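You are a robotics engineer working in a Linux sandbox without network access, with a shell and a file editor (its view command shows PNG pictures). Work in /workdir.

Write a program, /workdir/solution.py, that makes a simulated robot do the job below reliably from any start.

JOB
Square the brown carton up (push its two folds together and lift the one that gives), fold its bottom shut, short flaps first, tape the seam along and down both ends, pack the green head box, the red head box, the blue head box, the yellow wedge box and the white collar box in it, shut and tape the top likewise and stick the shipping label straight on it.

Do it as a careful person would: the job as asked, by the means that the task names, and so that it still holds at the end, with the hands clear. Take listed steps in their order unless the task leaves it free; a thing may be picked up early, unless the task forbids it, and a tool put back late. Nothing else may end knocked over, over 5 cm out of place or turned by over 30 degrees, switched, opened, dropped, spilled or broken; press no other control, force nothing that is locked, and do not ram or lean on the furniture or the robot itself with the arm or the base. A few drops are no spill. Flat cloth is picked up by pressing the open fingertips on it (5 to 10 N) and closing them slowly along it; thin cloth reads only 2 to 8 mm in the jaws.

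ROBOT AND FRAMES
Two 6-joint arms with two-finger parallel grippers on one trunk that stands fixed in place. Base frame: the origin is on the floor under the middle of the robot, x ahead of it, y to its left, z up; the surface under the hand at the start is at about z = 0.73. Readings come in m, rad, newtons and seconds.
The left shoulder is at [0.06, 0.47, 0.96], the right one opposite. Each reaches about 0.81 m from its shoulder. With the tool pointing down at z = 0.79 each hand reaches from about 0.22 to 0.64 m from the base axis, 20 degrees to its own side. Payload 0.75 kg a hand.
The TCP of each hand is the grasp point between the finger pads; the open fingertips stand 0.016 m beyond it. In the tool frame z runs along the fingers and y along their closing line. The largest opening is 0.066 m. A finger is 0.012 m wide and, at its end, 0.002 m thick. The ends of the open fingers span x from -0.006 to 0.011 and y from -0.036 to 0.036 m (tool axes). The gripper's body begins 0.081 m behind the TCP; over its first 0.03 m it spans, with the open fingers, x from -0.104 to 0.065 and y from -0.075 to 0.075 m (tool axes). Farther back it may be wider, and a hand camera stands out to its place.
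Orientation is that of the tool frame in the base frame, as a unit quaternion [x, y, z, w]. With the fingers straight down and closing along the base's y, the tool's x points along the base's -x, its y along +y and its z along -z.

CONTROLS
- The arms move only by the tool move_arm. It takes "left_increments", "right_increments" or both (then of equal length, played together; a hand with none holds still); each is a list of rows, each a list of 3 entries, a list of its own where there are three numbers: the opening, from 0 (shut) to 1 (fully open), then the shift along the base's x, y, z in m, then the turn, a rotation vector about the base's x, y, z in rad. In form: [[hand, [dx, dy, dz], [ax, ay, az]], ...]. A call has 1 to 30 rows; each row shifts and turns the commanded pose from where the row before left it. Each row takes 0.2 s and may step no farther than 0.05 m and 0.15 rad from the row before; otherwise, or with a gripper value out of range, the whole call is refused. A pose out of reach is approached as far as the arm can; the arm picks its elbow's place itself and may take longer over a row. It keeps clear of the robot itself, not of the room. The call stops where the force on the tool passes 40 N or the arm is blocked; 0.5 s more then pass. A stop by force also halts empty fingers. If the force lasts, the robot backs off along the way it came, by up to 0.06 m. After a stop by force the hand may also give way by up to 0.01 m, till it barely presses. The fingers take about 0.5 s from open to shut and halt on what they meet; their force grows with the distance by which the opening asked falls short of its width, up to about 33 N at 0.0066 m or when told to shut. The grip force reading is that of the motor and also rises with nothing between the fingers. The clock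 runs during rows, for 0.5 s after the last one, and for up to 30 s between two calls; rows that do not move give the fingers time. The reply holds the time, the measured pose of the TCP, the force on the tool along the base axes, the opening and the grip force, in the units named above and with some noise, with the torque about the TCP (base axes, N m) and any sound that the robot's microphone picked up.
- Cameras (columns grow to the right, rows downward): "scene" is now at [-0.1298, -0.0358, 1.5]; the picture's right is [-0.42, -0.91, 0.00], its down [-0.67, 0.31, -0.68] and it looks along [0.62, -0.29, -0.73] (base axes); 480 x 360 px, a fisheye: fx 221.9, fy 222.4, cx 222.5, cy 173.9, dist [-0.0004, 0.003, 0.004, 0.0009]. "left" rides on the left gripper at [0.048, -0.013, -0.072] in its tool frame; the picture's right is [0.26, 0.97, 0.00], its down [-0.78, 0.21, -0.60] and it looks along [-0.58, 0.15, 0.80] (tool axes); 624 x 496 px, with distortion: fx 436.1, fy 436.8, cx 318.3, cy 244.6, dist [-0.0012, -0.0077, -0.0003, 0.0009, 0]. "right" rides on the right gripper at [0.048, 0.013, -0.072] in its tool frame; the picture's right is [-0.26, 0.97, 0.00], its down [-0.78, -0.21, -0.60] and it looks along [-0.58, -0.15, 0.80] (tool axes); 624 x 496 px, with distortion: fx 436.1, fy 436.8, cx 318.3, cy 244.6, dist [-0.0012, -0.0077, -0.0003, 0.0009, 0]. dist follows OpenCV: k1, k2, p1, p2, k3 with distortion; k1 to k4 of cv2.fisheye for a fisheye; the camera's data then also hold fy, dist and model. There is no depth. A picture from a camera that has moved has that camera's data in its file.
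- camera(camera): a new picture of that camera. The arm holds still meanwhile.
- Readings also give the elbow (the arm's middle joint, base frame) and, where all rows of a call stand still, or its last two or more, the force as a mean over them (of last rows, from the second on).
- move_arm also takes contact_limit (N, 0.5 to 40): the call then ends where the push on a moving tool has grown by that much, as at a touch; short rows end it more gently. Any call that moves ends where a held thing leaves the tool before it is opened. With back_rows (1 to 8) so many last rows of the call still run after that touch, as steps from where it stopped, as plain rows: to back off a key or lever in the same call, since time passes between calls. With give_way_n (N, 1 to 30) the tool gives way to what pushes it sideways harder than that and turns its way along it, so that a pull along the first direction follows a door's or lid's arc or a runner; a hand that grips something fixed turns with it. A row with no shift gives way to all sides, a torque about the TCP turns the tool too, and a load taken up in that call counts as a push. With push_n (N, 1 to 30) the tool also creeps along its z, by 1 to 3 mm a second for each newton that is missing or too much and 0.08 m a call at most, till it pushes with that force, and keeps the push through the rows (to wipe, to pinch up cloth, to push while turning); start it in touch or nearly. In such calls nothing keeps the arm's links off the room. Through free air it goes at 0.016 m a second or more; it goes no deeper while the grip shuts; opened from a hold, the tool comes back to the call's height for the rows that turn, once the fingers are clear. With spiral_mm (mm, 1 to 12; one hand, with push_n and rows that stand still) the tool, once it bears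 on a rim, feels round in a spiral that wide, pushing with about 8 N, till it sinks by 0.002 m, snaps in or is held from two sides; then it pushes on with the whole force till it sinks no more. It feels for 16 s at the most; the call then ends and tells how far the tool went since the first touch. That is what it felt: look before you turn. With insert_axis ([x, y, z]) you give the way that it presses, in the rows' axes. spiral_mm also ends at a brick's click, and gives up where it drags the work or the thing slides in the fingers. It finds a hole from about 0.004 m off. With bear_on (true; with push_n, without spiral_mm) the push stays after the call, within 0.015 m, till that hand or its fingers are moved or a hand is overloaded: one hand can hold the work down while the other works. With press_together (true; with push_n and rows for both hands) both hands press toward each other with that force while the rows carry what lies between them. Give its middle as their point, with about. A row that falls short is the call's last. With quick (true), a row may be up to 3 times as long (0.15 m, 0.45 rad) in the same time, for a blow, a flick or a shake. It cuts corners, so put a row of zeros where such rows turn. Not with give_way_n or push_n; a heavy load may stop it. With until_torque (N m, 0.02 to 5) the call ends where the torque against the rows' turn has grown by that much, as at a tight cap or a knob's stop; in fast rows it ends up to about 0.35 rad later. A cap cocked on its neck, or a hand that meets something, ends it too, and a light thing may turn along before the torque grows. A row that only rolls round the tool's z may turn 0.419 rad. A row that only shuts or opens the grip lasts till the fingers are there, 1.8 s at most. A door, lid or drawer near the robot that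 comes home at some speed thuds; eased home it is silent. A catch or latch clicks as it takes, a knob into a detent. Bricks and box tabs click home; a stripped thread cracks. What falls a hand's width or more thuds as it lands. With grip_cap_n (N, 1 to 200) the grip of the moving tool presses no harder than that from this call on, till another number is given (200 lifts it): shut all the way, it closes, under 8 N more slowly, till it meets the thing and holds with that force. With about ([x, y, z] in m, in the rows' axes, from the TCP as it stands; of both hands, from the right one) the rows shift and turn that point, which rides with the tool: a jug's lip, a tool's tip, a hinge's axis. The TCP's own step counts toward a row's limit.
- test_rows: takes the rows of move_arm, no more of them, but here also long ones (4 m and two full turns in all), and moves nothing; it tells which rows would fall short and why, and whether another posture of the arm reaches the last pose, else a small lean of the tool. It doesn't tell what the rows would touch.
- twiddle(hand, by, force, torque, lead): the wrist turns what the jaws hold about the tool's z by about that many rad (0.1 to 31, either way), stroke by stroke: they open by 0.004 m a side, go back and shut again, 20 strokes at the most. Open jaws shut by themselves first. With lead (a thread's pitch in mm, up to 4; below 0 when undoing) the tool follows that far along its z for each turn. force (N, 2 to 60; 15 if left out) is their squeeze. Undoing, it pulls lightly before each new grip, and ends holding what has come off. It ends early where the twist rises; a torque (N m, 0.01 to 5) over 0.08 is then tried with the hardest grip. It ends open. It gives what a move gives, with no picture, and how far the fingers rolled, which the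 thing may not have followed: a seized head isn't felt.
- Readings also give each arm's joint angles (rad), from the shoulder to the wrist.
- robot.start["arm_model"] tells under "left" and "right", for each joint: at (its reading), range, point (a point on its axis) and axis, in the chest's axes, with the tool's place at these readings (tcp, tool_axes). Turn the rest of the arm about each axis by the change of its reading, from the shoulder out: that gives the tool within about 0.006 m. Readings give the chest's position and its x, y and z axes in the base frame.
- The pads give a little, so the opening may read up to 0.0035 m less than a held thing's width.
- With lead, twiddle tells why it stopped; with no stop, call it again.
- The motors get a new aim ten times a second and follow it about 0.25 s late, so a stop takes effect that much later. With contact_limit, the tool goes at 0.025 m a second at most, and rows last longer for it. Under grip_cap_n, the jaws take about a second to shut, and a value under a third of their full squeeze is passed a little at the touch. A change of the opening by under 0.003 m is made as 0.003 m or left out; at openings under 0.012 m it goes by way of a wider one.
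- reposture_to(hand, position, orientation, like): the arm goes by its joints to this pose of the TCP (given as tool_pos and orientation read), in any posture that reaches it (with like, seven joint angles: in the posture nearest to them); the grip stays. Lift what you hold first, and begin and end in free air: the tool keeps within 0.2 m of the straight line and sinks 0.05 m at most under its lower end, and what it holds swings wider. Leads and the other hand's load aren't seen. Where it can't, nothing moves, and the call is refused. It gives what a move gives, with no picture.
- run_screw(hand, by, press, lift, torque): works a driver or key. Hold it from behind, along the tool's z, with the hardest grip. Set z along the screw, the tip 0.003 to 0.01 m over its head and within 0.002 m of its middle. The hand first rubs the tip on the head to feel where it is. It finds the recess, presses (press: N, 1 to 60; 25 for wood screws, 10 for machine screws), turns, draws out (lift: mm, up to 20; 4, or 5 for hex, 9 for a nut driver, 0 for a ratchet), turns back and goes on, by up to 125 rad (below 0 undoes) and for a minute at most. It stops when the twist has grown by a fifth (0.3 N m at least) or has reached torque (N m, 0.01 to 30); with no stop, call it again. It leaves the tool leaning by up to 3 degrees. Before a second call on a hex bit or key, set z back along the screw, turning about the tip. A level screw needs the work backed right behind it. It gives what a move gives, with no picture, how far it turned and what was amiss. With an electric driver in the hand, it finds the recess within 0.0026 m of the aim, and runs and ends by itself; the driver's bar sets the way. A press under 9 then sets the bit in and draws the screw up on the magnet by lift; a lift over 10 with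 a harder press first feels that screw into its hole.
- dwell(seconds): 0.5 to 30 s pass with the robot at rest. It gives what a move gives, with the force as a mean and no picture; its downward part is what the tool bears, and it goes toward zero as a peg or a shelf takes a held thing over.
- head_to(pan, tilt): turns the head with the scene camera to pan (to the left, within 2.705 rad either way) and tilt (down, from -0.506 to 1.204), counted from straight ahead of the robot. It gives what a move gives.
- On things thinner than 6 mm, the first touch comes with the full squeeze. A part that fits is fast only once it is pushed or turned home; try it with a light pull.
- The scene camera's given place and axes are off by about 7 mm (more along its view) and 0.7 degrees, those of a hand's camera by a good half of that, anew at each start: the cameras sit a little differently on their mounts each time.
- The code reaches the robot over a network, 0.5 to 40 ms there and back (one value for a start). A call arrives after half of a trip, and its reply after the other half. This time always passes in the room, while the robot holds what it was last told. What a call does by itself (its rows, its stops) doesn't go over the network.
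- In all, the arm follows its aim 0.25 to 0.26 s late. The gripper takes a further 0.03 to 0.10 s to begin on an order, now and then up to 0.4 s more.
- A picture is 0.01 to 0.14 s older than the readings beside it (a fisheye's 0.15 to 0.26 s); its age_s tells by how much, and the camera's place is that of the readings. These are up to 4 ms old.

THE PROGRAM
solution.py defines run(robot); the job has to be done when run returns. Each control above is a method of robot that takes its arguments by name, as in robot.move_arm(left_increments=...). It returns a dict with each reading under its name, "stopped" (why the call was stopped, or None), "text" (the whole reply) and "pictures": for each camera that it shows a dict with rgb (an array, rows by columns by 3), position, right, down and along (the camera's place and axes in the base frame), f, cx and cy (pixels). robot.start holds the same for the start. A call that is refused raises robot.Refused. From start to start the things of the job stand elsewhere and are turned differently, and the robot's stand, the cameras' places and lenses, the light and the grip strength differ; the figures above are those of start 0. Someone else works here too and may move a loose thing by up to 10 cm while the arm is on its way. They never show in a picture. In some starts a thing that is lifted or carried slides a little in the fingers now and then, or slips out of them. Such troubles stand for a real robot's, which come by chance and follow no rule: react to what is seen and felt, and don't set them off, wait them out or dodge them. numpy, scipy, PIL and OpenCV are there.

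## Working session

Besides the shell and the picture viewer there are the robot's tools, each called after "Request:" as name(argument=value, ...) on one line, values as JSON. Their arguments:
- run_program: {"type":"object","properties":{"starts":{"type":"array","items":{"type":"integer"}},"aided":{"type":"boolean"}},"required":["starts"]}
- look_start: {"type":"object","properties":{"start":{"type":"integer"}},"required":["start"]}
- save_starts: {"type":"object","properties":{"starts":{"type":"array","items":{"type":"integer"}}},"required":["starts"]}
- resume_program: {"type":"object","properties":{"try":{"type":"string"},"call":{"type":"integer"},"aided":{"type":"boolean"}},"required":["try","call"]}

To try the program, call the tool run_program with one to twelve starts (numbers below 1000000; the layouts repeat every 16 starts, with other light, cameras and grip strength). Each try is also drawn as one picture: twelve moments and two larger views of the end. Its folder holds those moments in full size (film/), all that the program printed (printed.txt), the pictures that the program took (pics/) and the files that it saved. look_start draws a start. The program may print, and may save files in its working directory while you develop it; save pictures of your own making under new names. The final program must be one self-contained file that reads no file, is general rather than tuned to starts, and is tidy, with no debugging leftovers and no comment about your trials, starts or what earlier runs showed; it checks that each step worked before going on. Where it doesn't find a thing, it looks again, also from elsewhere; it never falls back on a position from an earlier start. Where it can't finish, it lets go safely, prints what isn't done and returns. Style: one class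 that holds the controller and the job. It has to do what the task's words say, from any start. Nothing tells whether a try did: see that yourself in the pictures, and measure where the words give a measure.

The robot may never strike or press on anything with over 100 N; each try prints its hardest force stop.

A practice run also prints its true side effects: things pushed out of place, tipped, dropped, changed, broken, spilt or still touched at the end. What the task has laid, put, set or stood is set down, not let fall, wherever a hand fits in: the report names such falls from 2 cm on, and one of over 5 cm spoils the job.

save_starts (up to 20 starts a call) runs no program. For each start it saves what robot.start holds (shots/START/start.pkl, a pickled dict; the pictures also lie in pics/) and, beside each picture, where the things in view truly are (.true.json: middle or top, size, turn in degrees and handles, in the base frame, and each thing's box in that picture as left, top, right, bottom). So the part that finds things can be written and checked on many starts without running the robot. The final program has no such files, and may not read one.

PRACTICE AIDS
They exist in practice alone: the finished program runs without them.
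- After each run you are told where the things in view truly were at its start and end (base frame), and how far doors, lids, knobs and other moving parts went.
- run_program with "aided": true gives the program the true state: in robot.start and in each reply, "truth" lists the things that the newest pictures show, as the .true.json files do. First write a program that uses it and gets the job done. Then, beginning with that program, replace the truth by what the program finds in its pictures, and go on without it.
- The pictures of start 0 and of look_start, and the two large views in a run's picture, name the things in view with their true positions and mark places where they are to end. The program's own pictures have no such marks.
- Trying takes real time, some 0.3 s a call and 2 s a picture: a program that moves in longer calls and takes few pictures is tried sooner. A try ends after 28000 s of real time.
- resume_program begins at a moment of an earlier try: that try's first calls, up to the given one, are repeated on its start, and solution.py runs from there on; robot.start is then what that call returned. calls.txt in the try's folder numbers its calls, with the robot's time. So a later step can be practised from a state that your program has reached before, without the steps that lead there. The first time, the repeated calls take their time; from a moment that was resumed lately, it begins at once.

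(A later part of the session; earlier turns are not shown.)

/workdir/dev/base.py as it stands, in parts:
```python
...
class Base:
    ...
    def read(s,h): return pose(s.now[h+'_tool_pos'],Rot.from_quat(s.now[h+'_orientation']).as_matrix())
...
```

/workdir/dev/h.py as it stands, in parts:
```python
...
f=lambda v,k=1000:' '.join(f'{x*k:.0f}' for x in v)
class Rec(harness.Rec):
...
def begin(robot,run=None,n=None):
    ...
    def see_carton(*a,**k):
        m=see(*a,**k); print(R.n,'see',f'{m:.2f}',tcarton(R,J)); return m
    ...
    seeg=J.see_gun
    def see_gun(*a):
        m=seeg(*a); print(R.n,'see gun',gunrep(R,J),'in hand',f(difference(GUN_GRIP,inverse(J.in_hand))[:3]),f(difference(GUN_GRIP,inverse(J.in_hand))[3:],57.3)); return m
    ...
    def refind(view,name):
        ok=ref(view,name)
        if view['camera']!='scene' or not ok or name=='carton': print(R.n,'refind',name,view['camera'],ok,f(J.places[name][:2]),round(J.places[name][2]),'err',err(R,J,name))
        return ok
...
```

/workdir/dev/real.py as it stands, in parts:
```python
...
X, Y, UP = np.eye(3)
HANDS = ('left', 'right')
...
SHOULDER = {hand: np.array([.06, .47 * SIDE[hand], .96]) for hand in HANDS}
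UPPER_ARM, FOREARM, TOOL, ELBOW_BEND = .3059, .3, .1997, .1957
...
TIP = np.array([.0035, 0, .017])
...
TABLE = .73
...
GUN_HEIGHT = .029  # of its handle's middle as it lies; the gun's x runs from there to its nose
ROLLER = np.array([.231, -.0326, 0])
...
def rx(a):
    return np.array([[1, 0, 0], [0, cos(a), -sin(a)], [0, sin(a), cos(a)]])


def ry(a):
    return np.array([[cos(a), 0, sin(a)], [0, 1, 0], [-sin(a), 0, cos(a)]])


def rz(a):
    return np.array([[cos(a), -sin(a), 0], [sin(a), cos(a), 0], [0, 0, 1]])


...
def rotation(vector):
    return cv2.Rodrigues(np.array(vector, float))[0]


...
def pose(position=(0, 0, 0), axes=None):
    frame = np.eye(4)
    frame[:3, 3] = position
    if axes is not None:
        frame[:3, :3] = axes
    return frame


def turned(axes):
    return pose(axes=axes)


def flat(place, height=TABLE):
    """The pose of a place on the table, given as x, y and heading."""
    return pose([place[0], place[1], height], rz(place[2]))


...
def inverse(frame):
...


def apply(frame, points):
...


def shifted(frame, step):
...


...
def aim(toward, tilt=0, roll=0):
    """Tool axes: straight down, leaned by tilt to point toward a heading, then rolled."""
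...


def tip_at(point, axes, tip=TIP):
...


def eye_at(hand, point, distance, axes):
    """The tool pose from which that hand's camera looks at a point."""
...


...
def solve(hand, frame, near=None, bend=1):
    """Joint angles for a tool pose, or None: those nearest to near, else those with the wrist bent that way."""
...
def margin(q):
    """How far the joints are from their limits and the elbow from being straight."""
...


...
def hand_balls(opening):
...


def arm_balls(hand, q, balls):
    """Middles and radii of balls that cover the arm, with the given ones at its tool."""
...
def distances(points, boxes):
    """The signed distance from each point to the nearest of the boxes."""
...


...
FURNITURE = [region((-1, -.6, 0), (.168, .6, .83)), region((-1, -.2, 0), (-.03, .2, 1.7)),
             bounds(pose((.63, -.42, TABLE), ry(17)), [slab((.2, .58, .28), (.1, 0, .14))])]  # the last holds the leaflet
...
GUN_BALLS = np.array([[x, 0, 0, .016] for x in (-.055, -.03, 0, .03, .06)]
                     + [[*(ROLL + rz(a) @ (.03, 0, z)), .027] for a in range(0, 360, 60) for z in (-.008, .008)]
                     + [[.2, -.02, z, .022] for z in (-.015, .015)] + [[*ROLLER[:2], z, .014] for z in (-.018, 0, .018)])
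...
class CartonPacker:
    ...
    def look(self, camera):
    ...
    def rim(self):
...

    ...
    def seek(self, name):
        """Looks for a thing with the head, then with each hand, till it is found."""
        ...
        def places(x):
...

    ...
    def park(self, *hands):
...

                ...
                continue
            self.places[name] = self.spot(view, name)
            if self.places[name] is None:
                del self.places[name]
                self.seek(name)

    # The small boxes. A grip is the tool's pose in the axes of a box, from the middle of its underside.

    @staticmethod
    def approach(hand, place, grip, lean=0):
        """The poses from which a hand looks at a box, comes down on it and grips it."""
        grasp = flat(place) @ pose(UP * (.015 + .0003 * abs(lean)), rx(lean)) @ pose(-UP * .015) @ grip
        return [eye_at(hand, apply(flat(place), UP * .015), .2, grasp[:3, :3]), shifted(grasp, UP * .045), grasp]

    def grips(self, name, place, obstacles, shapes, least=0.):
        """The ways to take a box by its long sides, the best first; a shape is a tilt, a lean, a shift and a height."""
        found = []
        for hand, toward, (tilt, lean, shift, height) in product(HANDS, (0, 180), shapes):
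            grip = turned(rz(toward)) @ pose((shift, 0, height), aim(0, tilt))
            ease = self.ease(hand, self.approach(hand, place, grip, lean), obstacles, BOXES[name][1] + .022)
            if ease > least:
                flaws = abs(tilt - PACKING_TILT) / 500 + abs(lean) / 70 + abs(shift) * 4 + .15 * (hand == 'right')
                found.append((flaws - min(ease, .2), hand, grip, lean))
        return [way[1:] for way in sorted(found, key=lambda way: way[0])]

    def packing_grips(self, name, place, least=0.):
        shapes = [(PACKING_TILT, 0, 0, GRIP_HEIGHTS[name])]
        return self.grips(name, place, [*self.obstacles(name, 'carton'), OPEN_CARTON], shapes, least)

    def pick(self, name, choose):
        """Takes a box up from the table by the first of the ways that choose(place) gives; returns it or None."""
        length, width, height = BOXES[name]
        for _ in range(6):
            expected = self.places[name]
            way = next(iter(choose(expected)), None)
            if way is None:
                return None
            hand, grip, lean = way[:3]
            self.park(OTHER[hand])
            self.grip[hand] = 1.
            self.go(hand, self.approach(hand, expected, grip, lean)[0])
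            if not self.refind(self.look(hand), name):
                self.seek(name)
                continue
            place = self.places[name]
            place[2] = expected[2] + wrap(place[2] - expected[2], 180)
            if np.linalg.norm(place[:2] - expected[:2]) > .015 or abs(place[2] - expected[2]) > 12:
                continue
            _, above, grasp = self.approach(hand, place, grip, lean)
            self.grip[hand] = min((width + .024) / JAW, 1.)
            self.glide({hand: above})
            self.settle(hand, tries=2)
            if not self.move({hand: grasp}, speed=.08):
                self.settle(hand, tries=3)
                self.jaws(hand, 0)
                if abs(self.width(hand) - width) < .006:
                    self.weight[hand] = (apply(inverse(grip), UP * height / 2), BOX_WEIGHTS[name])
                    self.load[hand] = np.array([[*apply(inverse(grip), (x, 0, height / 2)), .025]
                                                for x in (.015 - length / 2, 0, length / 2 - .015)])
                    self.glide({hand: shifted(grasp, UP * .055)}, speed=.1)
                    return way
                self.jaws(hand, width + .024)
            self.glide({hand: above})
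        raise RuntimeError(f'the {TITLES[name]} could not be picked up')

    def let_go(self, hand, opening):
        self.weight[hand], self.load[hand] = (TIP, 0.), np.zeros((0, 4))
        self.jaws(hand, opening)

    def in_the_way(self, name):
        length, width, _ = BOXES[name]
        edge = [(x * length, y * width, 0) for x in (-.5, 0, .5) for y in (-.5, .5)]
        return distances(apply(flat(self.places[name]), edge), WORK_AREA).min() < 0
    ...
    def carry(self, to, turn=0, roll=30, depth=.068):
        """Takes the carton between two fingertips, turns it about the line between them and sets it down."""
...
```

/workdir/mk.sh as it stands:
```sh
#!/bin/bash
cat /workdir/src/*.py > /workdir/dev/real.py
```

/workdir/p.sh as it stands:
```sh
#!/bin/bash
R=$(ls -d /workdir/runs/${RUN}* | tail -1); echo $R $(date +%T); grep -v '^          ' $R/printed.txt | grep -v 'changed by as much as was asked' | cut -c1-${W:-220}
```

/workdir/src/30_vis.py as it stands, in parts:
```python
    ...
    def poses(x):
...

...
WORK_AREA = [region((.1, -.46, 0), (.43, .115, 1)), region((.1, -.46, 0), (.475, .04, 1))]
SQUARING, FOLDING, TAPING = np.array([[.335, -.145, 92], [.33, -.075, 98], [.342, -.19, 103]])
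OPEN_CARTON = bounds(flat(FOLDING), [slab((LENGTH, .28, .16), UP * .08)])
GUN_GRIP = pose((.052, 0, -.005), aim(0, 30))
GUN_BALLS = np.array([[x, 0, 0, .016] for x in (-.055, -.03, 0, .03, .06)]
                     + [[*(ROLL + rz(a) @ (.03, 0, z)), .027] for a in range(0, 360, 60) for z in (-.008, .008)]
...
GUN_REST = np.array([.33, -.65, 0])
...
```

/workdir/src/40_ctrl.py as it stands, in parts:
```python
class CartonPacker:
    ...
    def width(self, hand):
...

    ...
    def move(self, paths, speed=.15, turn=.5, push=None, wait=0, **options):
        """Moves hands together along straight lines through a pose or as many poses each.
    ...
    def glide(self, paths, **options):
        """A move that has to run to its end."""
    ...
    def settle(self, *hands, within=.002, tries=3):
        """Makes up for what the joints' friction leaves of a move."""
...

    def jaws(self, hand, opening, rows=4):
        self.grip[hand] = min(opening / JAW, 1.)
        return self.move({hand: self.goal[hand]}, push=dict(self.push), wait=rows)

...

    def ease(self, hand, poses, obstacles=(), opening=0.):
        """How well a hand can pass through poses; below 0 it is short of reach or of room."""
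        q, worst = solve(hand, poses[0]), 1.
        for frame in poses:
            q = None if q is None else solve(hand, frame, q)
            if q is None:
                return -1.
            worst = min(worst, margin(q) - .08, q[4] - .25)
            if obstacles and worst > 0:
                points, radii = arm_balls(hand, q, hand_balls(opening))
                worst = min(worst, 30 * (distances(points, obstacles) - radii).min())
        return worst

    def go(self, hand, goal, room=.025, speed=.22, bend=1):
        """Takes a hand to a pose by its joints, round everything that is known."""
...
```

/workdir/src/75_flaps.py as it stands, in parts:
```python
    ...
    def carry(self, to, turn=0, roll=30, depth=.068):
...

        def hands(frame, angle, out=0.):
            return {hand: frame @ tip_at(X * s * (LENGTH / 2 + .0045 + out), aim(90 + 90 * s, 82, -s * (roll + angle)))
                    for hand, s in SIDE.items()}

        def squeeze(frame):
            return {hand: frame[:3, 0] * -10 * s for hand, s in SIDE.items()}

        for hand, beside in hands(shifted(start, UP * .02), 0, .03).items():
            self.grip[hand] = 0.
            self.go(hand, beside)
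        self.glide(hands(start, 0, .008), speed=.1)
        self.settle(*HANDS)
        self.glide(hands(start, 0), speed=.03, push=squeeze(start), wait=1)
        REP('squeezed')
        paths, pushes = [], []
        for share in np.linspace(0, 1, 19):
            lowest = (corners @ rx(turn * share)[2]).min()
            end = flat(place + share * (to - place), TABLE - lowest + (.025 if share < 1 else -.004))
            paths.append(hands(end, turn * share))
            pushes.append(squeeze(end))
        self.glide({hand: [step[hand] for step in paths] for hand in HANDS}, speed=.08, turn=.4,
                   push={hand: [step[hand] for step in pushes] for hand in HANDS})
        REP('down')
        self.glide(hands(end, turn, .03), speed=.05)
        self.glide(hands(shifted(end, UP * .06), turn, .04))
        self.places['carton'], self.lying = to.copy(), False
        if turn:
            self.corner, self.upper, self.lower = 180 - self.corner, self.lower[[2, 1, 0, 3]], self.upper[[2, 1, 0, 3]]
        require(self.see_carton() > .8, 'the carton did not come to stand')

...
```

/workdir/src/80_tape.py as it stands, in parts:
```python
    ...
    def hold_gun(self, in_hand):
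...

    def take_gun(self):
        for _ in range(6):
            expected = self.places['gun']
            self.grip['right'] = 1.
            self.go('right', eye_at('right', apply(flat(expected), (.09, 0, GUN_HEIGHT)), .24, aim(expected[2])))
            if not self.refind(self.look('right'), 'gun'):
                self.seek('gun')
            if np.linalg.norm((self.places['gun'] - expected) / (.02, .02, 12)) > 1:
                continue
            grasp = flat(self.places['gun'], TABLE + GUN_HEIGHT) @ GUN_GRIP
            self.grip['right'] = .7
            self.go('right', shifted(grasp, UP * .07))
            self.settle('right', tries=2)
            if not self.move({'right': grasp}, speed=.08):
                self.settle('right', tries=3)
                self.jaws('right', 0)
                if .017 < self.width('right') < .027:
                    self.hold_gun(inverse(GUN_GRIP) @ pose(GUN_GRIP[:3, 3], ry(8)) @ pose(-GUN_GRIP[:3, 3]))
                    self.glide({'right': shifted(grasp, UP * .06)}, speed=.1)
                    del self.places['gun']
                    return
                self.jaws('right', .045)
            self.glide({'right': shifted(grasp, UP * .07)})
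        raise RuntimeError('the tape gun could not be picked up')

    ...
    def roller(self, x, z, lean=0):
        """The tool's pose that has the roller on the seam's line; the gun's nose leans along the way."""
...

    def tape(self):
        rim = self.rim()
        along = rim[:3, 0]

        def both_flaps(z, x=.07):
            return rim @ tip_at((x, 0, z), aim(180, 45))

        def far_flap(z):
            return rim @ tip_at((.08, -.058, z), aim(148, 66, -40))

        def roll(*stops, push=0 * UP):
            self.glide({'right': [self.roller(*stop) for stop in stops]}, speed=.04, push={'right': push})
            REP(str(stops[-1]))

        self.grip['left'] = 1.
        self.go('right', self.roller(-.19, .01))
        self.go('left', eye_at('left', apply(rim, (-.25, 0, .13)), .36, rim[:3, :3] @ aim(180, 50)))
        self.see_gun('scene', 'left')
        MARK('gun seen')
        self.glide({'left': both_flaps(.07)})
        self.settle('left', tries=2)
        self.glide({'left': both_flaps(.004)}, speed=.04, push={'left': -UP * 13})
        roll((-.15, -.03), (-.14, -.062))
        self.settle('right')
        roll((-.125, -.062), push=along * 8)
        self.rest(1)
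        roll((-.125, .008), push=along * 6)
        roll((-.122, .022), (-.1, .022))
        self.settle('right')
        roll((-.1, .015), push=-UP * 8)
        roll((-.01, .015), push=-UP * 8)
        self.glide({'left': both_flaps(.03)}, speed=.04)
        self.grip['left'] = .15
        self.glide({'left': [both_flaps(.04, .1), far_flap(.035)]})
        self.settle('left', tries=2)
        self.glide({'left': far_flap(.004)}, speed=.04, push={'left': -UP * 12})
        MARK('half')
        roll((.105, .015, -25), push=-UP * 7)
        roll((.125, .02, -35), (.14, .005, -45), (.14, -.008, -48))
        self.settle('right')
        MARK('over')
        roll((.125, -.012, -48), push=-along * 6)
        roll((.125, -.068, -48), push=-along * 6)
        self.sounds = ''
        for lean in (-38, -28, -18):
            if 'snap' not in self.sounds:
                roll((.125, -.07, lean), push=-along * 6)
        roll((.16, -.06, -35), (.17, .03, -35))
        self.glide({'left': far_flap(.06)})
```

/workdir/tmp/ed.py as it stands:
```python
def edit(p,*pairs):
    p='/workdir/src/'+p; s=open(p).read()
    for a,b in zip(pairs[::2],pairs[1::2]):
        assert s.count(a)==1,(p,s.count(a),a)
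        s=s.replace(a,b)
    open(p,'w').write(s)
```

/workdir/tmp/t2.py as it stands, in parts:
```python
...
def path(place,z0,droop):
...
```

```bash
cd /workdir; cat > tmp/t3.py <<'E'
import sys; sys.path.insert(0,'/workdir/dev')
from h import *
def stops(pn): return [(-.18,.0,pn),(-.15,-.062,pn),(-.125,-.062,pn),(-.125,-.04,pn),(-.125,-.02,pn),(-.125,.008,pn),(-.122,.022,pn),(-.1,.015,pn),(-.075,.015,pn),(-.05,.015,pn),(-.025,.015,pn/2),(0,.015,0),(.105,.015,-20),(.14,.0,-40),(.125,-.02,-48),(.125,-.07,-48),(.125,-.07,-25),(.17,0,-35)]
def ev(place,z0,droop,roll,pn):
    H=inverse(pose((.052,0,-.005),aim(0,droop,roll))); W=flat(place,z0); q=None; far=9; q5=999; lim=999; ob=9; arms=9
    load=np.column_stack([apply(H,GUN_BALLS[:,:3]),GUN_BALLS[:,3]])
    Ts=[W@tip_at((.07,0,.002),aim(180,45)),W@tip_at((.08,-.058,.002),aim(148,66,-40))]
    left=min(.596-np.linalg.norm(T[:3,3]-T[:3,2]*TOOL-SHOULDER['left']) for T in Ts)
    if left<0: return -99,0,0,0,0,0
    LB=[arm_balls('left',solve('left',T),hand_balls(w)) for T,w in zip(Ts,(.066,.01))]
    for x,z,l in stops(pn):
        T=W@tip_at((x,0,z),ry(-l)@np.column_stack([-UP,-X,Y]),ROLLER)@inverse(H)
        far=min(far,.596-np.linalg.norm(T[:3,3]-T[:3,2]*TOOL-SHOULDER['right']))
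        r=solve('right',T)
        if r is None: continue
        if q is not None: r[[3,5]]+=2*np.pi*np.round((q-r)[[3,5]]/2/np.pi)
        q=r; q5=min(q5,np.degrees(q[4])); lim=min(lim,175-np.abs(np.degrees(q[[3,5]])).max(),178-np.degrees(q[2]),np.degrees(q[1]+1.815))
        p,rad=arm_balls('right',q,hand_balls(.022)); ob=min(ob,(distances(p,FURNITURE)-rad).min())
        P,Rr=LB[int(x>0)]; arms=min(arms,(np.linalg.norm(p[:,None]-P,axis=2)-rad[:,None]-Rr).min())
    return far*1000,q5,lim,left*1000,ob*1000,arms*1000
def score(e): return min(e[0]/10,(e[1]-8)/3,e[2]/7,e[3]/10,e[4]/10)
if __name__=='__main__':
  for pn in (0,10,20):
    res=sorted(((min(score(ev((x,y,h),z0,d,180,pn)) for z0 in (.902,.828) for d in (31,35)),x,y,h) for x in (.33,.345,.36) for y in (-.2,-.18,-.16) for h in range(100,122,4)),reverse=True)
    for best in res[:4]:
        print(pn,np.round(best,3),[np.round(ev(best[1:],z0,33,180,pn)) for z0 in (.902,.828)])
  L=pickle.load(open('/workdir/tmp/layouts.pkl','rb'))
  for k in range(16):
    g=L[k][0]['gun']; G=flat(g,TABLE+GUN_HEIGHT); o=[]
    for t in (27,15,0):
        T=G@pose((.052,0,-.005),aim(0,t,180)); q=solve('right',T); q2=solve('right',shifted(T,UP*.06)); p,rad=arm_balls('right',q,hand_balls(.045))
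        o.append(f"[{f(q[3:],57.3)}|{f(q2[3:],57.3)}] {(distances(p,FURNITURE)-rad).min()*1000:.0f}")
    print(k,np.round(g,2),*o)
E
python3 tmp/t3.py
```

```text
0 [ -0.743   0.33   -0.2   100.   ] [array([14., 16., 31., 37., 61., 29.]), array([34.,  9., 22., 37., 45., 29.])]
0 [ -0.876   0.33   -0.2   116.   ] [array([81., 11., 38., 84., 30., 29.]), array([104.,   8.,  24.,  93.,  30.,  29.])]
0 [ -1.006   0.33   -0.2   120.   ] [array([99., 15., 40., 82., 15., 29.]), array([123.,   8.,  32.,  91.,  15.,  29.])]
0 [ -1.048   0.345  -0.2   116.   ] [array([81., 11., 40., 79., 45., 29.]), array([105.,   8.,  26.,  88.,  38.,  29.])]
10 [ -0.273   0.33   -0.2   116.   ] [array([81., 23., 39., 84., 30., 29.]), array([104.,   9.,  32.,  93.,  30.,  29.])]
10 [ -0.471   0.345  -0.2   116.   ] [array([81., 23., 42., 79., 45., 29.]), array([105.,   8.,  34.,  88.,  38.,  29.])]
10 [ -0.59    0.345  -0.16  120.   ] [array([ 63.,  21.,  46., 113.,  30.,  29.]), array([ 85.,   8.,  39., 123.,  30.,  29.])]
10 [ -0.654   0.33   -0.18  120.   ] [array([ 81.,  23.,  42., 100.,  15.,  29.]), array([104.,   8.,  35., 110.,  15.,  29.])]
20 [  1.144   0.33   -0.2   108.   ] [array([46., 22., 33., 74., 48., 29.]), array([68., 12., 26., 74., 38., 29.])]
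20 [  0.654   0.36   -0.2   120.   ] [array([100.,  23.,  51.,  71.,  45.,  29.]), array([124.,  11.,  43.,  80.,  38.,  29.])]
20 [  0.199   0.345  -0.2   120.   ] [array([100.,  23.,  48.,  77.,  30.,  29.]), array([124.,  10.,  40.,  86.,  30.,  29.])]
20 [ -0.294   0.33   -0.2   120.   ] [array([99., 23., 45., 82., 15., 29.]), array([123.,   9.,  38.,  91.,  15.,  29.])]
0 [ 0.32 -0.58 10.  ] [105 17 39|62 19 84] 46 [35 14 113|20 25 130] 61 [0 31 151|0 42 151] 90
1 [ 0.3  -0.53  2.  ] [149 16 13|76 9 87] 27 [36 7 129|12 20 154] 42 [0 27 167|0 39 167] 72
2 [ 0.34 -0.66 22.  ] [63 27 60|48 33 78] 104 [30 26 97|22 35 106] 112 [0 36 130|0 46 130] 130
3 [ 0.35 -0.63 -8.  ] [104 11 55|49 14 110] 74 [19 16 142|12 27 149] 89 [0 37 162|0 46 162] 118
4 [ 0.36 -0.71 22.  ] [53 31 69|42 38 81] 151 [25 32 98|20 40 105] 156 [0 41 126|0 50 126] 170
5 [ 0.4  -0.65 17.  ] [59 24 77|44 30 94] 143 [23 28 116|18 37 122] 155 [0 43 140|0 51 140] 135
6 [ 0.34 -0.69  5.  ] [69 21 69|48 27 91] 102 [26 24 115|19 33 123] 112 [0 39 142|0 48 142] 134
7 [ 0.31 -0.59 -4.  ] [129 14 28|65 12 94] 37 [29 11 131|14 23 147] 52 [0 31 162|0 42 162] 82
8 [ 0.34 -0.66 20.  ] [66 25 59|49 31 79] 95 [30 24 99|22 34 108] 103 [0 35 132|0 45 132] 122
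9 [ 0.27 -0.58 10.  ] [113 20 23|68 20 72] -4 [53 12 90|24 23 120] 11 [0 25 148|0 38 148] 43
10 [  0.33  -0.56 -12.  ] [161 10 12|41 5 133] 61 [9 10 165|4 22 170] 75 [0 32 175|0 43 175] 103
11 [ 0.32 -0.63 10.  ] [85 20 51|55 24 83] 59 [33 19 107|21 29 120] 71 [0 33 144|0 43 144] 96
12 [ 0.32 -0.58 10.  ] [105 17 39|62 19 84] 46 [35 14 113|20 25 130] 61 [0 31 151|0 42 151] 90
13 [ 0.32 -0.53 10.  ] [128 16 26|68 13 88] 46 [35 10 122|16 22 142] 61 [0 29 160|0 41 160] 90
14 [ 0.36 -0.73 29.  ] [47 37 66|40 43 76] 156 [25 35 91|21 44 96] 166 [0 42 117|0 51 117] 179
15 [ 0.32 -0.54  9.  ] [127 15 28|67 13 89] 50 [33 11 125|15 23 143] 65 [0 30 160|0 41 160] 93
```

```bash
cd /workdir; cat > tmp/t4.py <<'E'
from t3 import *
import t3
def stops(pn): return [(-.15,-.0,pn),(-.14,-.062,pn),(-.125,-.062,pn),(-.125,-.04,pn),(-.125,-.02,pn),(-.125,.008,pn),(-.122,.022,pn),(-.1,.015,pn*.9),(-.075,.015,pn*.6),(-.05,.015,pn*.3),(-.025,.015,0),(0,.015,0),(.105,.015,-20),(.135,.0,-32),(.125,-.02,-47),(.125,-.07,-47)]
t3.stops=stops
for z0 in (.828,.902):
  for pn in (-5,0,15,30):
    res=sorted(((min(score(ev((x,y,h),z0,d,180,pn)) for d in (31,35)),x,y,h) for x in (.33,.36) for y in (-.22,-.2,-.18,-.16,-.14) for h in range(96,122,4)),reverse=True)
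    for best in res[:2]:
        print(z0,pn,np.round(best,3),np.round(ev(best[1:],z0,33,180,pn)))
E
cd tmp; time python3 t4.py
```

```text
0.828 -5 [  3.217   0.33   -0.2   100.   ] [39. 23. 24. 37. 48. 38.]
0.828 -5 [  3.036   0.33   -0.18  104.   ] [36. 20. 27. 70. 42. 38.]
0.828 0 [  1.718   0.33   -0.2   100.   ] [39. 14. 22. 37. 48. 38.]
0.828 0 [ 1.69  0.33 -0.2  96.  ] [22. 22. 21. 18. 59. 32.]
0.828 15 [  0.042   0.36   -0.22  100.   ] [55.  9. 24.  2. 66. 38.]
0.828 15 [ -0.011   0.33   -0.22  100.   ] [59. 11. 19. 23. 48. 38.]
0.828 30 [  1.377   0.33   -0.22  104.   ] [76. 13. 26. 41. 42. 38.]
0.828 30 [  0.979   0.33   -0.2   120.   ] [130.  12.  38.  91.  17.  38.]
0.902 -5 [  3.555   0.33   -0.2   104.   ] [42. 20. 34. 56. 54. 38.]
0.902 -5 [  2.559   0.33   -0.18  108.   ] [40. 17. 36. 89. 46. 38.]
0.902 0 [  3.925   0.36   -0.22  120.   ] [134.  20.  45.  53.  47.  38.]
0.902 0 [  2.569   0.36   -0.2   120.   ] [115.  16.  45.  71.  47.  38.]
0.902 15 [  4.586   0.33   -0.22  108.   ] [78. 25. 33. 59. 54. 38.]
0.902 15 [  4.493   0.33   -0.22  112.   ] [96. 25. 37. 66. 47. 38.]
0.902 30 [  4.71   0.33  -0.2  108.  ] [59. 25. 34. 74. 49. 38.]
0.902 30 [  4.642   0.36   -0.22  116.   ] [114.  25.  50.  55.  58.  38.]
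real	0m7.500s
user	0m7.627s
sys	0m0.069s
```

```bash
cd /workdir; python3 - <<'E'
s=open('src/80_tape.py').read()
a=s.index("    def take_gun"); b=s.index("    def see_gun")
s=s[:a]+'''    @staticmethod
    def gun_arc(place):
        """The tool's poses as the gun, with its nose on the table, swings in the fingers till it leans on the hand."""
        gun = flat(place, TABLE + GUN_HEIGHT)
        nose, axes = apply(gun, (.24, 0, -GUN_HEIGHT)), (gun @ GUN_GRIP)[:3, :3]
        arm = apply(gun, GUN_GRIP[:3, 3]) - nose
        return [pose(nose + rotation(gun[:3, 1] * a) @ arm, axes) for a in np.linspace(0, math.radians(GUN_SWING + 8), 6)]

    def gun_place(self, place):
        """The place, turned a little about the grip if the wrist cannot turn that far."""
        trials = [np.r_[place[:2] + ((rz(place[2]) - rz(place[2] + turn)) @ GUN_GRIP[:3, 3])[:2], place[2] + turn]
                  for turn in (0, 4, -4, 8, -8, 12)]
        return max(trials, key=lambda trial: min(self.ease('right', self.gun_arc(trial)), .06))

    def take_gun(self):
        for _ in range(6):
            expected = self.places['gun']
            self.grip['right'] = 1.
            self.go('right', eye_at('right', apply(flat(expected), (.09, 0, GUN_HEIGHT)), .24, aim(expected[2] + 20, 25, 180)))
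            if not self.refind(self.look('right'), 'gun'):
                self.seek('gun')
            if np.linalg.norm((self.places['gun'] - expected) / (.02, .02, 12)) > 1:
                continue
            grasp, *arc = self.gun_arc(self.gun_place(self.places['gun']))
            self.grip['right'] = .7
            self.go('right', shifted(grasp, UP * .07))
            self.settle('right', tries=2)
            if not self.move({'right': grasp}, speed=.08):
                self.settle('right', tries=3)
                self.jaws('right', 0, rows=6, grip_cap_n=14)
                if .017 < self.width('right') < .028:
                    self.hold_gun(inverse(pose(GUN_GRIP[:3, 3], ry(-GUN_SWING)) @ turned(GUN_GRIP[:3, :3])))
                    REP('gripped')
                    self.glide({'right': arc}, speed=.05)
                    self.jaws('right', 0, grip_cap_n=200)
                    REP('swung')
                    self.glide({'right': shifted(arc[-1], UP * .03)})
                    del self.places['gun']
                    return
                self.jaws('right', .045, grip_cap_n=200)
            self.glide({'right': shifted(grasp, UP * .07)})
        raise RuntimeError('the tape gun could not be picked up')

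    def lay_gun(self, place):
        place = self.gun_place(place)
        arc = self.gun_arc(place)[::-1]
        self.go('right', shifted(arc[0], UP * .03), room=.015)
        self.settle('right', within=.004, tries=1)
        self.glide({'right': arc[:2]}, speed=.05)
        self.glide({'right': arc[2:]}, speed=.05, grip_cap_n=14)
        REP('laid')
        self.contact['right'] = TIP
        self.let_go('right', .05)
        self.places['gun'] = place
        self.glide({'right': shifted(arc[-1], UP * .07)}, grip_cap_n=200)

'''+s[b:]
open('src/80_tape.py','w').write(s)
E
cd tmp; python3 - <<'E'
from ed import edit
edit('30_vis.py',"GUN_GRIP = pose((.052, 0, -.005), aim(0, 30))\n","GUN_GRIP, GUN_SWING = pose((.048, 0, -.005), aim(0, 0, 180)), 33\n",
"SQUARING, FOLDING, TAPING = np.array([[.335, -.145, 92], [.33, -.075, 98], [.342, -.19, 103]])","SQUARING, FOLDING = np.array([[.335, -.145, 92], [.33, -.075, 98]])\nBOTTOM_TAPING, TOP_TAPING = np.array([[.335, -.21, 109], [.335, -.197, 100]])")
edit('40_ctrl.py',"""    def jaws(self, hand, opening, rows=4):""","""    def jaws(self, hand, opening, rows=4, **options):""","push=dict(self.push), wait=rows)","push=dict(self.push), wait=rows, **options)")
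edit('80_tape.py',"def tape(self):","def tape(self, lean):","self.roller(-.19, .01))","self.roller(-.155, .01, lean))","apply(rim, (-.25, 0, .13))","apply(rim, (-.23, 0, .12))",
"""        roll((-.15, -.03), (-.14, -.062))""","""        roll((-.14, -.062, lean))""","roll((-.125, -.062), push","roll((-.125, -.062, lean), push","roll((-.125, .008), push","roll((-.125, .008, lean), push",
"roll((-.122, .022), (-.1, .022))","roll((-.122, .022, lean), (-.1, .022, lean))","roll((-.1, .015), push","roll((-.1, .015, lean), push",
"""        roll((.105, .015, -25), push=-UP * 7)
        roll((.125, .02, -35), (.14, .005, -45), (.14, -.008, -48))""","""        roll((.105, .015, -20), push=-UP * 7)
        roll((.125, .02, -25), (.136, .005, -32), (.136, -.008, -38))""","""        roll((.125, -.012, -48), push=-along * 6)
        roll((.125, -.068, -48), push=-along * 6)""","""        roll((.125, -.01, -40), push=-along * 6)
        roll((.125, -.02, -48), (.125, -.066, -48), push=-along * 6)""","(.16, -.06, -35), (.17, .03, -35)","(.15, -.06, -25), (.15, .04, -15)")
E
cd ..; cat > dev/x.py <<'E'
from h import *
def run(robot):
    R,J,mark,rep=begin(robot,'066_start1',224)
    J.carry(BOTTOM_TAPING); mark('carried')
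    J.take_gun(); mark('gun')
    J.tape(20); mark('taped')
    J.lay_gun(GUN_REST); J.park(); J.see_carton()
    W=J.rim()
    J.go('left',eye_at('left',apply(W,(.11,0,-.02)),.2,W[:3,:3]@aim(180,25))); J.look('left')
    J.go('right',eye_at('right',apply(W,(-.11,0,-.02)),.2,W[:3,:3]@aim(0,25))); J.look('right'); mark('end')
E
./mk.sh; python3 dev/dr.py
```

```text
dry ok 125.79999999999997

tight carry:1304 left -0.02 [  64.   45.  103.  176.   55. -146.]
tight carry:1307 left -0.02 [  64.   43.  106.  176.   56. -146.]
tight carry:1308 left -0.01 [  63.   38.  114.  175.   57. -146.]
```

```bash
cd /workdir/tmp; python3 - <<'E'
from ed import edit
edit('40_ctrl.py',"def ease(self, hand, poses, obstacles=(), opening=0.):","def ease(self, hand, poses, obstacles=(), opening=0., bend=1):",
"q, worst = solve(hand, poses[0]), 1.","q, worst = solve(hand, poses[0], bend=bend), 1.","margin(q) - .08, q[4] - .25)","margin(q) - .08, q[4] * bend - .25)")
edit('75_flaps.py',"""        for hand, beside in hands(shifted(start, UP * .02), 0, .03).items():
            self.grip[hand] = 0.
            self.go(hand, beside)
        self.glide(hands(start, 0, .008), speed=.1)
        self.settle(*HANDS)
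        self.glide(hands(start, 0), speed=.03, push=squeeze(start), wait=1)
        REP('squeezed')
        paths, pushes = [], []
        for share in np.linspace(0, 1, 19):
            lowest = (corners @ rx(turn * share)[2]).min()
            end = flat(place + share * (to - place), TABLE - lowest + (.025 if share < 1 else -.004))
            paths.append(hands(end, turn * share))
            pushes.append(squeeze(end))
        self.glide({hand: [step[hand] for step in paths] for hand in HANDS}, speed=.08, turn=.4,
                   push={hand: [step[hand] for step in pushes] for hand in HANDS})
""","""        paths, pushes = {hand: [] for hand in HANDS}, {hand: [] for hand in HANDS}
        for share in np.linspace(0, 1, 19):
            lowest = (corners @ rx(turn * share)[2]).min()
            end = flat(place + share * (to - place), TABLE - lowest + (.025 if share < 1 else -.004))
            for hand in HANDS:
                paths[hand].append(hands(end, turn * share)[hand])
                pushes[hand].append(squeeze(end)[hand])
        for hand, beside in hands(shifted(start, UP * .02), 0, .03).items():
            self.grip[hand] = 0.
            bend = max((1, -1), key=lambda bend: min(self.ease(hand, [beside, *paths[hand]], bend=bend), .12))
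            self.go(hand, beside, bend=bend)
        self.glide(hands(start, 0, .008), speed=.1)
        self.settle(*HANDS)
        self.glide(hands(start, 0), speed=.03, push=squeeze(start), wait=1)
        REP('squeezed')
        self.glide(paths, speed=.08, turn=.4, push=pushes)
""")
E
cd ..; ./mk.sh; python3 dev/dr.py
```

```text
dry ok 123.09999999999998

tight carry:1301/go:799 left 0.05 [ 48.   8. 111.  12.   9. -20.]
tight tape:1519/go:799 left 0.05 [63. 28. 50.  2. -9.  3.]
```

Request:
resume_program(try="066_start1", call=224, aided=true)

```text
start 1: the program ran to its end; ended at 507 s after 66 calls; force stops 0; side effects: none; picture: runs/067_start1/film.png
truly, at the start (base frame, m): brown carton middle [0.399, -0.112, 0.732], turned -81.0 degrees; green head box middle [0.565, 0.11, 0.745], turned -137.0 degrees; brown carton inside top [0.357, -0.118, 0.808], turned -81.0 degrees; red head box middle [0.257, 0.096, 0.746], turned 177.0 degrees; blue head box middle [0.283, 0.256, 0.747], turned -116.0 degrees; yellow wedge box middle [0.432, 0.091, 0.745], turned -81.0 degrees; white collar box middle [0.49, 0.265, 0.744], turned -105.0 degrees; shipping label middle [0.575, -0.041, 0.805], turned -110.0 degrees; brown carton back wall middle [0.423, -0.26, 0.741], turned to 178.0 degrees (shut 90.0, open 0.0); brown carton back bottom flap middle [0.338, -0.273, 0.741], turned to 0.0 degrees (shut 90.0, open 0.0); brown carton front bottom flap middle [0.314, -0.125, 0.732], turned to 0.0 degrees (shut 90.0, open 0.0); brown carton left wall middle [0.393, -0.077, 0.738], turned to 2.0 degrees (shut 90.0, open 0.0); brown carton left bottom flap middle [0.312, -0.09, 0.738], turned to 0.0 degrees (shut 90.0, open 0.0);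 brown carton back top flap middle [0.508, -0.246, 0.741], turned to 0.0 degrees (shut 90.0, open 0.0); brown carton front top flap middle [0.484, -0.098, 0.732], turned to 0.0 degrees (shut 90.0, open 0.0); brown carton left top flap middle [0.475, -0.064, 0.738], turned to 0.0 degrees (shut 90.0, open 0.0)
truly, at the end (base frame, m): brown carton middle [0.305, -0.211, 0.854], turned -92.0 degrees; green head box middle [0.551, 0.11, 0.745], turned 150.0 degrees; brown carton inside top [0.382, -0.213, 0.896], turned -92.0 degrees; red head box middle [0.349, 0.185, 0.746], turned -150.0 degrees; blue head box middle [0.283, 0.256, 0.747], turned -116.0 degrees; yellow wedge box middle [0.448, 0.16, 0.745], turned -120.0 degrees; white collar box middle [0.49, 0.265, 0.744], turned -105.0 degrees; shipping label middle [0.575, -0.041, 0.805], turned -110.0 degrees; brown carton right wall middle [0.379, -0.322, 0.854], turned to 92.1 degrees (shut 90.0, open 0.0); brown carton left wall middle [0.386, -0.099, 0.854], turned to 92.1 degrees (shut 90.0, open 0.0); brown carton right bottom flap middle [0.378, -0.284, 0.894], turned to 97.1 degrees (shut 90.0, open 0.0); brown carton left bottom flap middle [0.386, -0.137, 0.895], turned to 95.5 degrees (shut 90.0, open 0.0); brown carton right top flap middle [0.379, -0.322, 0.772], turned to -0.0 degrees (shut 90.0, open 0.0); brown carton left top flap middle [0.386, -0.099, 0.772], turned to 0.0 degrees (shut 90.0, open 0.0); brown carton front bottom flap middle [0.336, -0.212, 0.925], turned to 53.3 degrees (shut 90.0, open 0.0); brown carton back bottom flap middle [0.428, -0.209, 0.925], turned to 53.4 degrees (shut 90.0, open 0.0)
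truly, parts that move: brown carton back wall turns from 90 (shut) to 0 (open) degrees: 178 at the start, 87.5 to 178 on the way, 87.9 at the end; brown carton back bottom flap turns from 90 (shut) to 0 (open) degrees: 0 at the start, 0 to 90.5 on the way, 53.4 at the end; brown carton front bottom flap turns from 90 (shut) to 0 (open) degrees: 0 at the start, -3.3 to 90.5 on the way, 53.3 at the end; brown carton left wall turns from 90 (shut) to 0 (open) degrees: 2 at the start, 2 to 92.4 on the way, 92.1 at the end; brown carton left bottom flap turns from 90 (shut) to 0 (open) degrees: 0 at the start, 0 to 156.8 on the way, 95.5 at the end; brown carton back top flap turns from 90 (shut) to 0 (open) degrees: 0 at the start, -0.4 to 3.3 on the way, -0.3 at the end; brown carton front top flap turns from 90 (shut) to 0 (open) degrees: 0 at the start, -6.3 to 3.7 on the way, -1.4 at the end; brown carton left top flap turns from 90 (shut) to 0 (open) degrees: 0 at the start, 0 to 0 on the way, 0 at the end
5 4) est-true(-8 -17 8)
272 (0.125, -0.07, -38) L(374 -110 907) e(7 3 1) F(-1 -3 20) w6 R(288 1 997) e(-1 3 3) F(-1 14 0) w22 | roller(128 102 -70) psi-33 ax(-34 94 3) est-true(-8 -18 6)
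273 (0.125, -0.07, -28) L(375 -110 907) e(8 3 2) F(-1 -4 19) w7 R(292 -20 1016) e(-8 9 10) F(-2 15 4) w22 | roller(139 106 -62) psi-22 ax(-36 93 2) est-true(-9 -17 3)
274 (0.125, -0.07, -18) L(375 -110 908) e(9 3 2) F(-2 -4 18) w7 R(305 -47 1033) e(-6 11 19) F(-2 15 9) w23 | roller(150 108 -51) psi-11 ax(-32 95 2) est-true(-15 -23 0)
275 (0.15, 0.04, -15) L(375 -110 907) e(9 4 1) F(-2 -1 20) w6 R(304 -43 1120) e(-1 2 -4) F(-0 -0 -6) w22 | roller(153 119 38) psi-12 ax(-28 96 7) est-true(-11 -20 -1)
== taped @276 t=471.2 real=141
281 laid L(383 -105 959) e(16 8 -3) F(1 -1 -1) w9 R(387 -653 738) e(5 -3 1) F(1 -1 1) w21 | roller(-469 -213 -139) psi43 ax(8 -2 100) est-true(-2 51 -138)
286 see 0.87 true(305 -134 854 h0 c90 t0) t[? ? ? ?] err(66 -77 0 h97) est c96 [53 92 53 92]
== end @290 t=506.5 real=179
                                                                                                                                                                                                                                                                                                                                                                                                                                                                                                                                                                                                                                                                                                                                                                                                                                                                                                                                                                                                                                                                                                                                                                                                                                                                                                                                                                                                                                                                                                                                                            .
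```

```bash
cd /workdir; ./p.sh
```

```text
/workdir/runs/067_start1 15:21:14
231 squeezed L(311 40 836) e(-2 -2 2) F(-3 15 4) w0 R(313 -187 833) e(-0 0 -1) F(-2 -13 1) w0 | true(314 -73 854 h92 c87 t0) b[53 97 53 95] err(-1 1 -0 h-3) est c88 [53 92 53 92]
232 down L(304 -101 834) e(6 0 4) F(-5 18 4) w0 R(373 -318 833) e(0 0 3) F(2 -11 5) w0 | true(341 -209 854 h109 c87 t0) b[53 97 53 95] err(-28 136 -0 h-20) est c88 [53 92 53 92]
235 see 0.92 true(339 -207 854 h109 c87 t0) b[53 97 53 95] err(1 -1 -0 h1) est c93 [53 92 53 92]
== carried @235 t=384.3 real=25
238 refind gun right True 303 -529 1 err 1,-0,-1
242 gripped L(282 -65 891) e(-2 -1 2) F(0 -1 -2) w0 R(352 -528 736) e(-2 1 -1) F(1 -1 4) w23 | roller(-392 -69 -143) psi-90 ax(-0 -0 100) est-true(15 24 -102)
244 swung L(283 -65 892) e(-2 -1 2) F(-0 -1 -2) w0 R(417 -523 860) e(0 -0 3) F(-5 1 -3) w22 | roller(-391 -100 -147) psi-15 ax(-18 -66 73) est-true(-3 -7 27)
== gun @245 t=406.9 real=52
251 see gun roller(-155 -48 9) psi21 ax(10 97 -23) est-true(1 3 -6) in hand -12 -1 -11 -1 -47 0
== gun seen @251 t=421.1 real=71
254 (-0.14, -0.062, 20) L(316 -140 908) e(1 3 2) F(-1 3 20) w65 R(447 -416 1003) e(2 0 4) F(-4 0 -5) w22 | roller(-141 -8 -52) psi20 ax(-6 100 -2) est-true(0 -0 -6)
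256 (-0.125, -0.062, 20) L(316 -140 908) e(1 3 2) F(-2 4 20) w65 R(439 -393 998) e(-1 9 -0) F(5 -4 -4) w23 | roller(-132 15 -64) psi15 ax(-24 97 2) est-true(20 -18 5)
258 (-0.125, 0.008, 20) L(316 -140 908) e(1 3 2) F(-1 2 18) w65 R(436 -386 1070) e(-3 16 1) F(0 -0 -6) w23 | roller(-119 21 12) psi18 ax(-23 97 5) est-true(18 -23 2)
259 (-0.1, 0.022, 20) L(316 -140 908) e(1 3 2) F(-1 2 19) w65 R(433 -379 1084) e(2 -0 1) F(4 -1 -4) w22 | roller(-123 20 21) psi14 ax(-24 97 5) est-true(22 -25 2)
260 (-0.1, 0.015, 20) L(316 -140 908) e(1 3 2) F(-1 3 20) w65 R(428 -383 1066) e(-3 -4 -9) F(0 -1 -2) w22 | roller(-130 22 0) psi13 ax(-10 99 10) est-true(20 -16 3)
261 (-0.01, 0.015) L(316 -140 908) e(1 3 2) F(-1 2 19) w65 R(376 -242 1088) e(-2 -2 -10) F(-2 -1 -4) w22 | roller(-7 61 21) psi2 ax(-12 95 29) est-true(-9 -53 -15)
== half @266 t=447.5 real=106
267 (0.105, 0.015, -20) L(373 -110 907) e(7 3 1) F(-2 -1 21) w6 R(312 -73 1086) e(-3 -1 -11) F(-2 -6 -6) w22 | roller(94 108 6) psi-20 ax(-39 91 12) est-true(5 -18 -2)
268 (0.136, -0.008, -38) L(373 -110 907) e(7 3 1) F(-2 -1 21) w6 R(287 5 1058) e(2 -3 3) F(-1 -8 -6) w22 | roller(126 101 -4) psi-36 ax(-38 92 7) est-true(3 -11 -2)
== over @269 t=456.9 real=119
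270 (0.125, -0.01, -40) L(373 -110 907) e(7 3 1) F(-2 -3 19) w6 R(294 -1 1049) e(7 -4 -2) F(-1 13 -1) w22 | roller(119 97 -15) psi-35 ax(-30 95 4) est-true(-9 -18 7)
271 (0.125, -0.066, -48) L(374 -110 907) e(7 3 1) F(-1 -2 21) w6 R(288 18 981) e(9 -5 0) F(-1 6 -2) w22 | roller(119 96 -70) psi-43 ax(-30 95 4) est-true(-8 -17 8)
272 (0.125, -0.07, -38) L(374 -110 907) e(7 3 1) F(-1 -3 20) w6 R(288 1 997) e(-1 3 3) F(-1 14 0) w22 | roller(128 102 -70) psi-33 ax(-34 94 3) est-true(-8 -18 6)
273 (0.125, -0.07, -28) L(375 -110 907) e(8 3 2) F(-1 -4 19) w7 R(292 -20 1016) e(-8 9 10) F(-2 15 4) w22 | roller(139 106 -62) psi-22 ax(-36 93 2) est-true(-9 -17 3)
274 (0.125, -0.07, -18) L(375 -110 908) e(9 3 2) F(-2 -4 18) w7 R(305 -47 1033) e(-6 11 19) F(-2 15 9) w23 | roller(150 108 -51) psi-11 ax(-32 95 2) est-true(-15 -23 0)
275 (0.15, 0.04, -15) L(375 -110 907) e(9 4 1) F(-2 -1 20) w6 R(304 -43 1120) e(-1 2 -4) F(-0 -0 -6) w22 | roller(153 119 38) psi-12 ax(-28 96 7) est-true(-11 -20 -1)
== taped @276 t=471.2 real=141
281 laid L(383 -105 959) e(16 8 -3) F(1 -1 -1) w9 R(387 -653 738) e(5 -3 1) F(1 -1 1) w21 | roller(-469 -213 -139) psi43 ax(8 -2 100) est-true(-2 51 -138)
286 see 0.87 true(305 -134 854 h0 c90 t0) t[? ? ? ?] err(66 -77 0 h97) est c96 [53 92 53 92]
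== end @290 t=506.5 real=179
```

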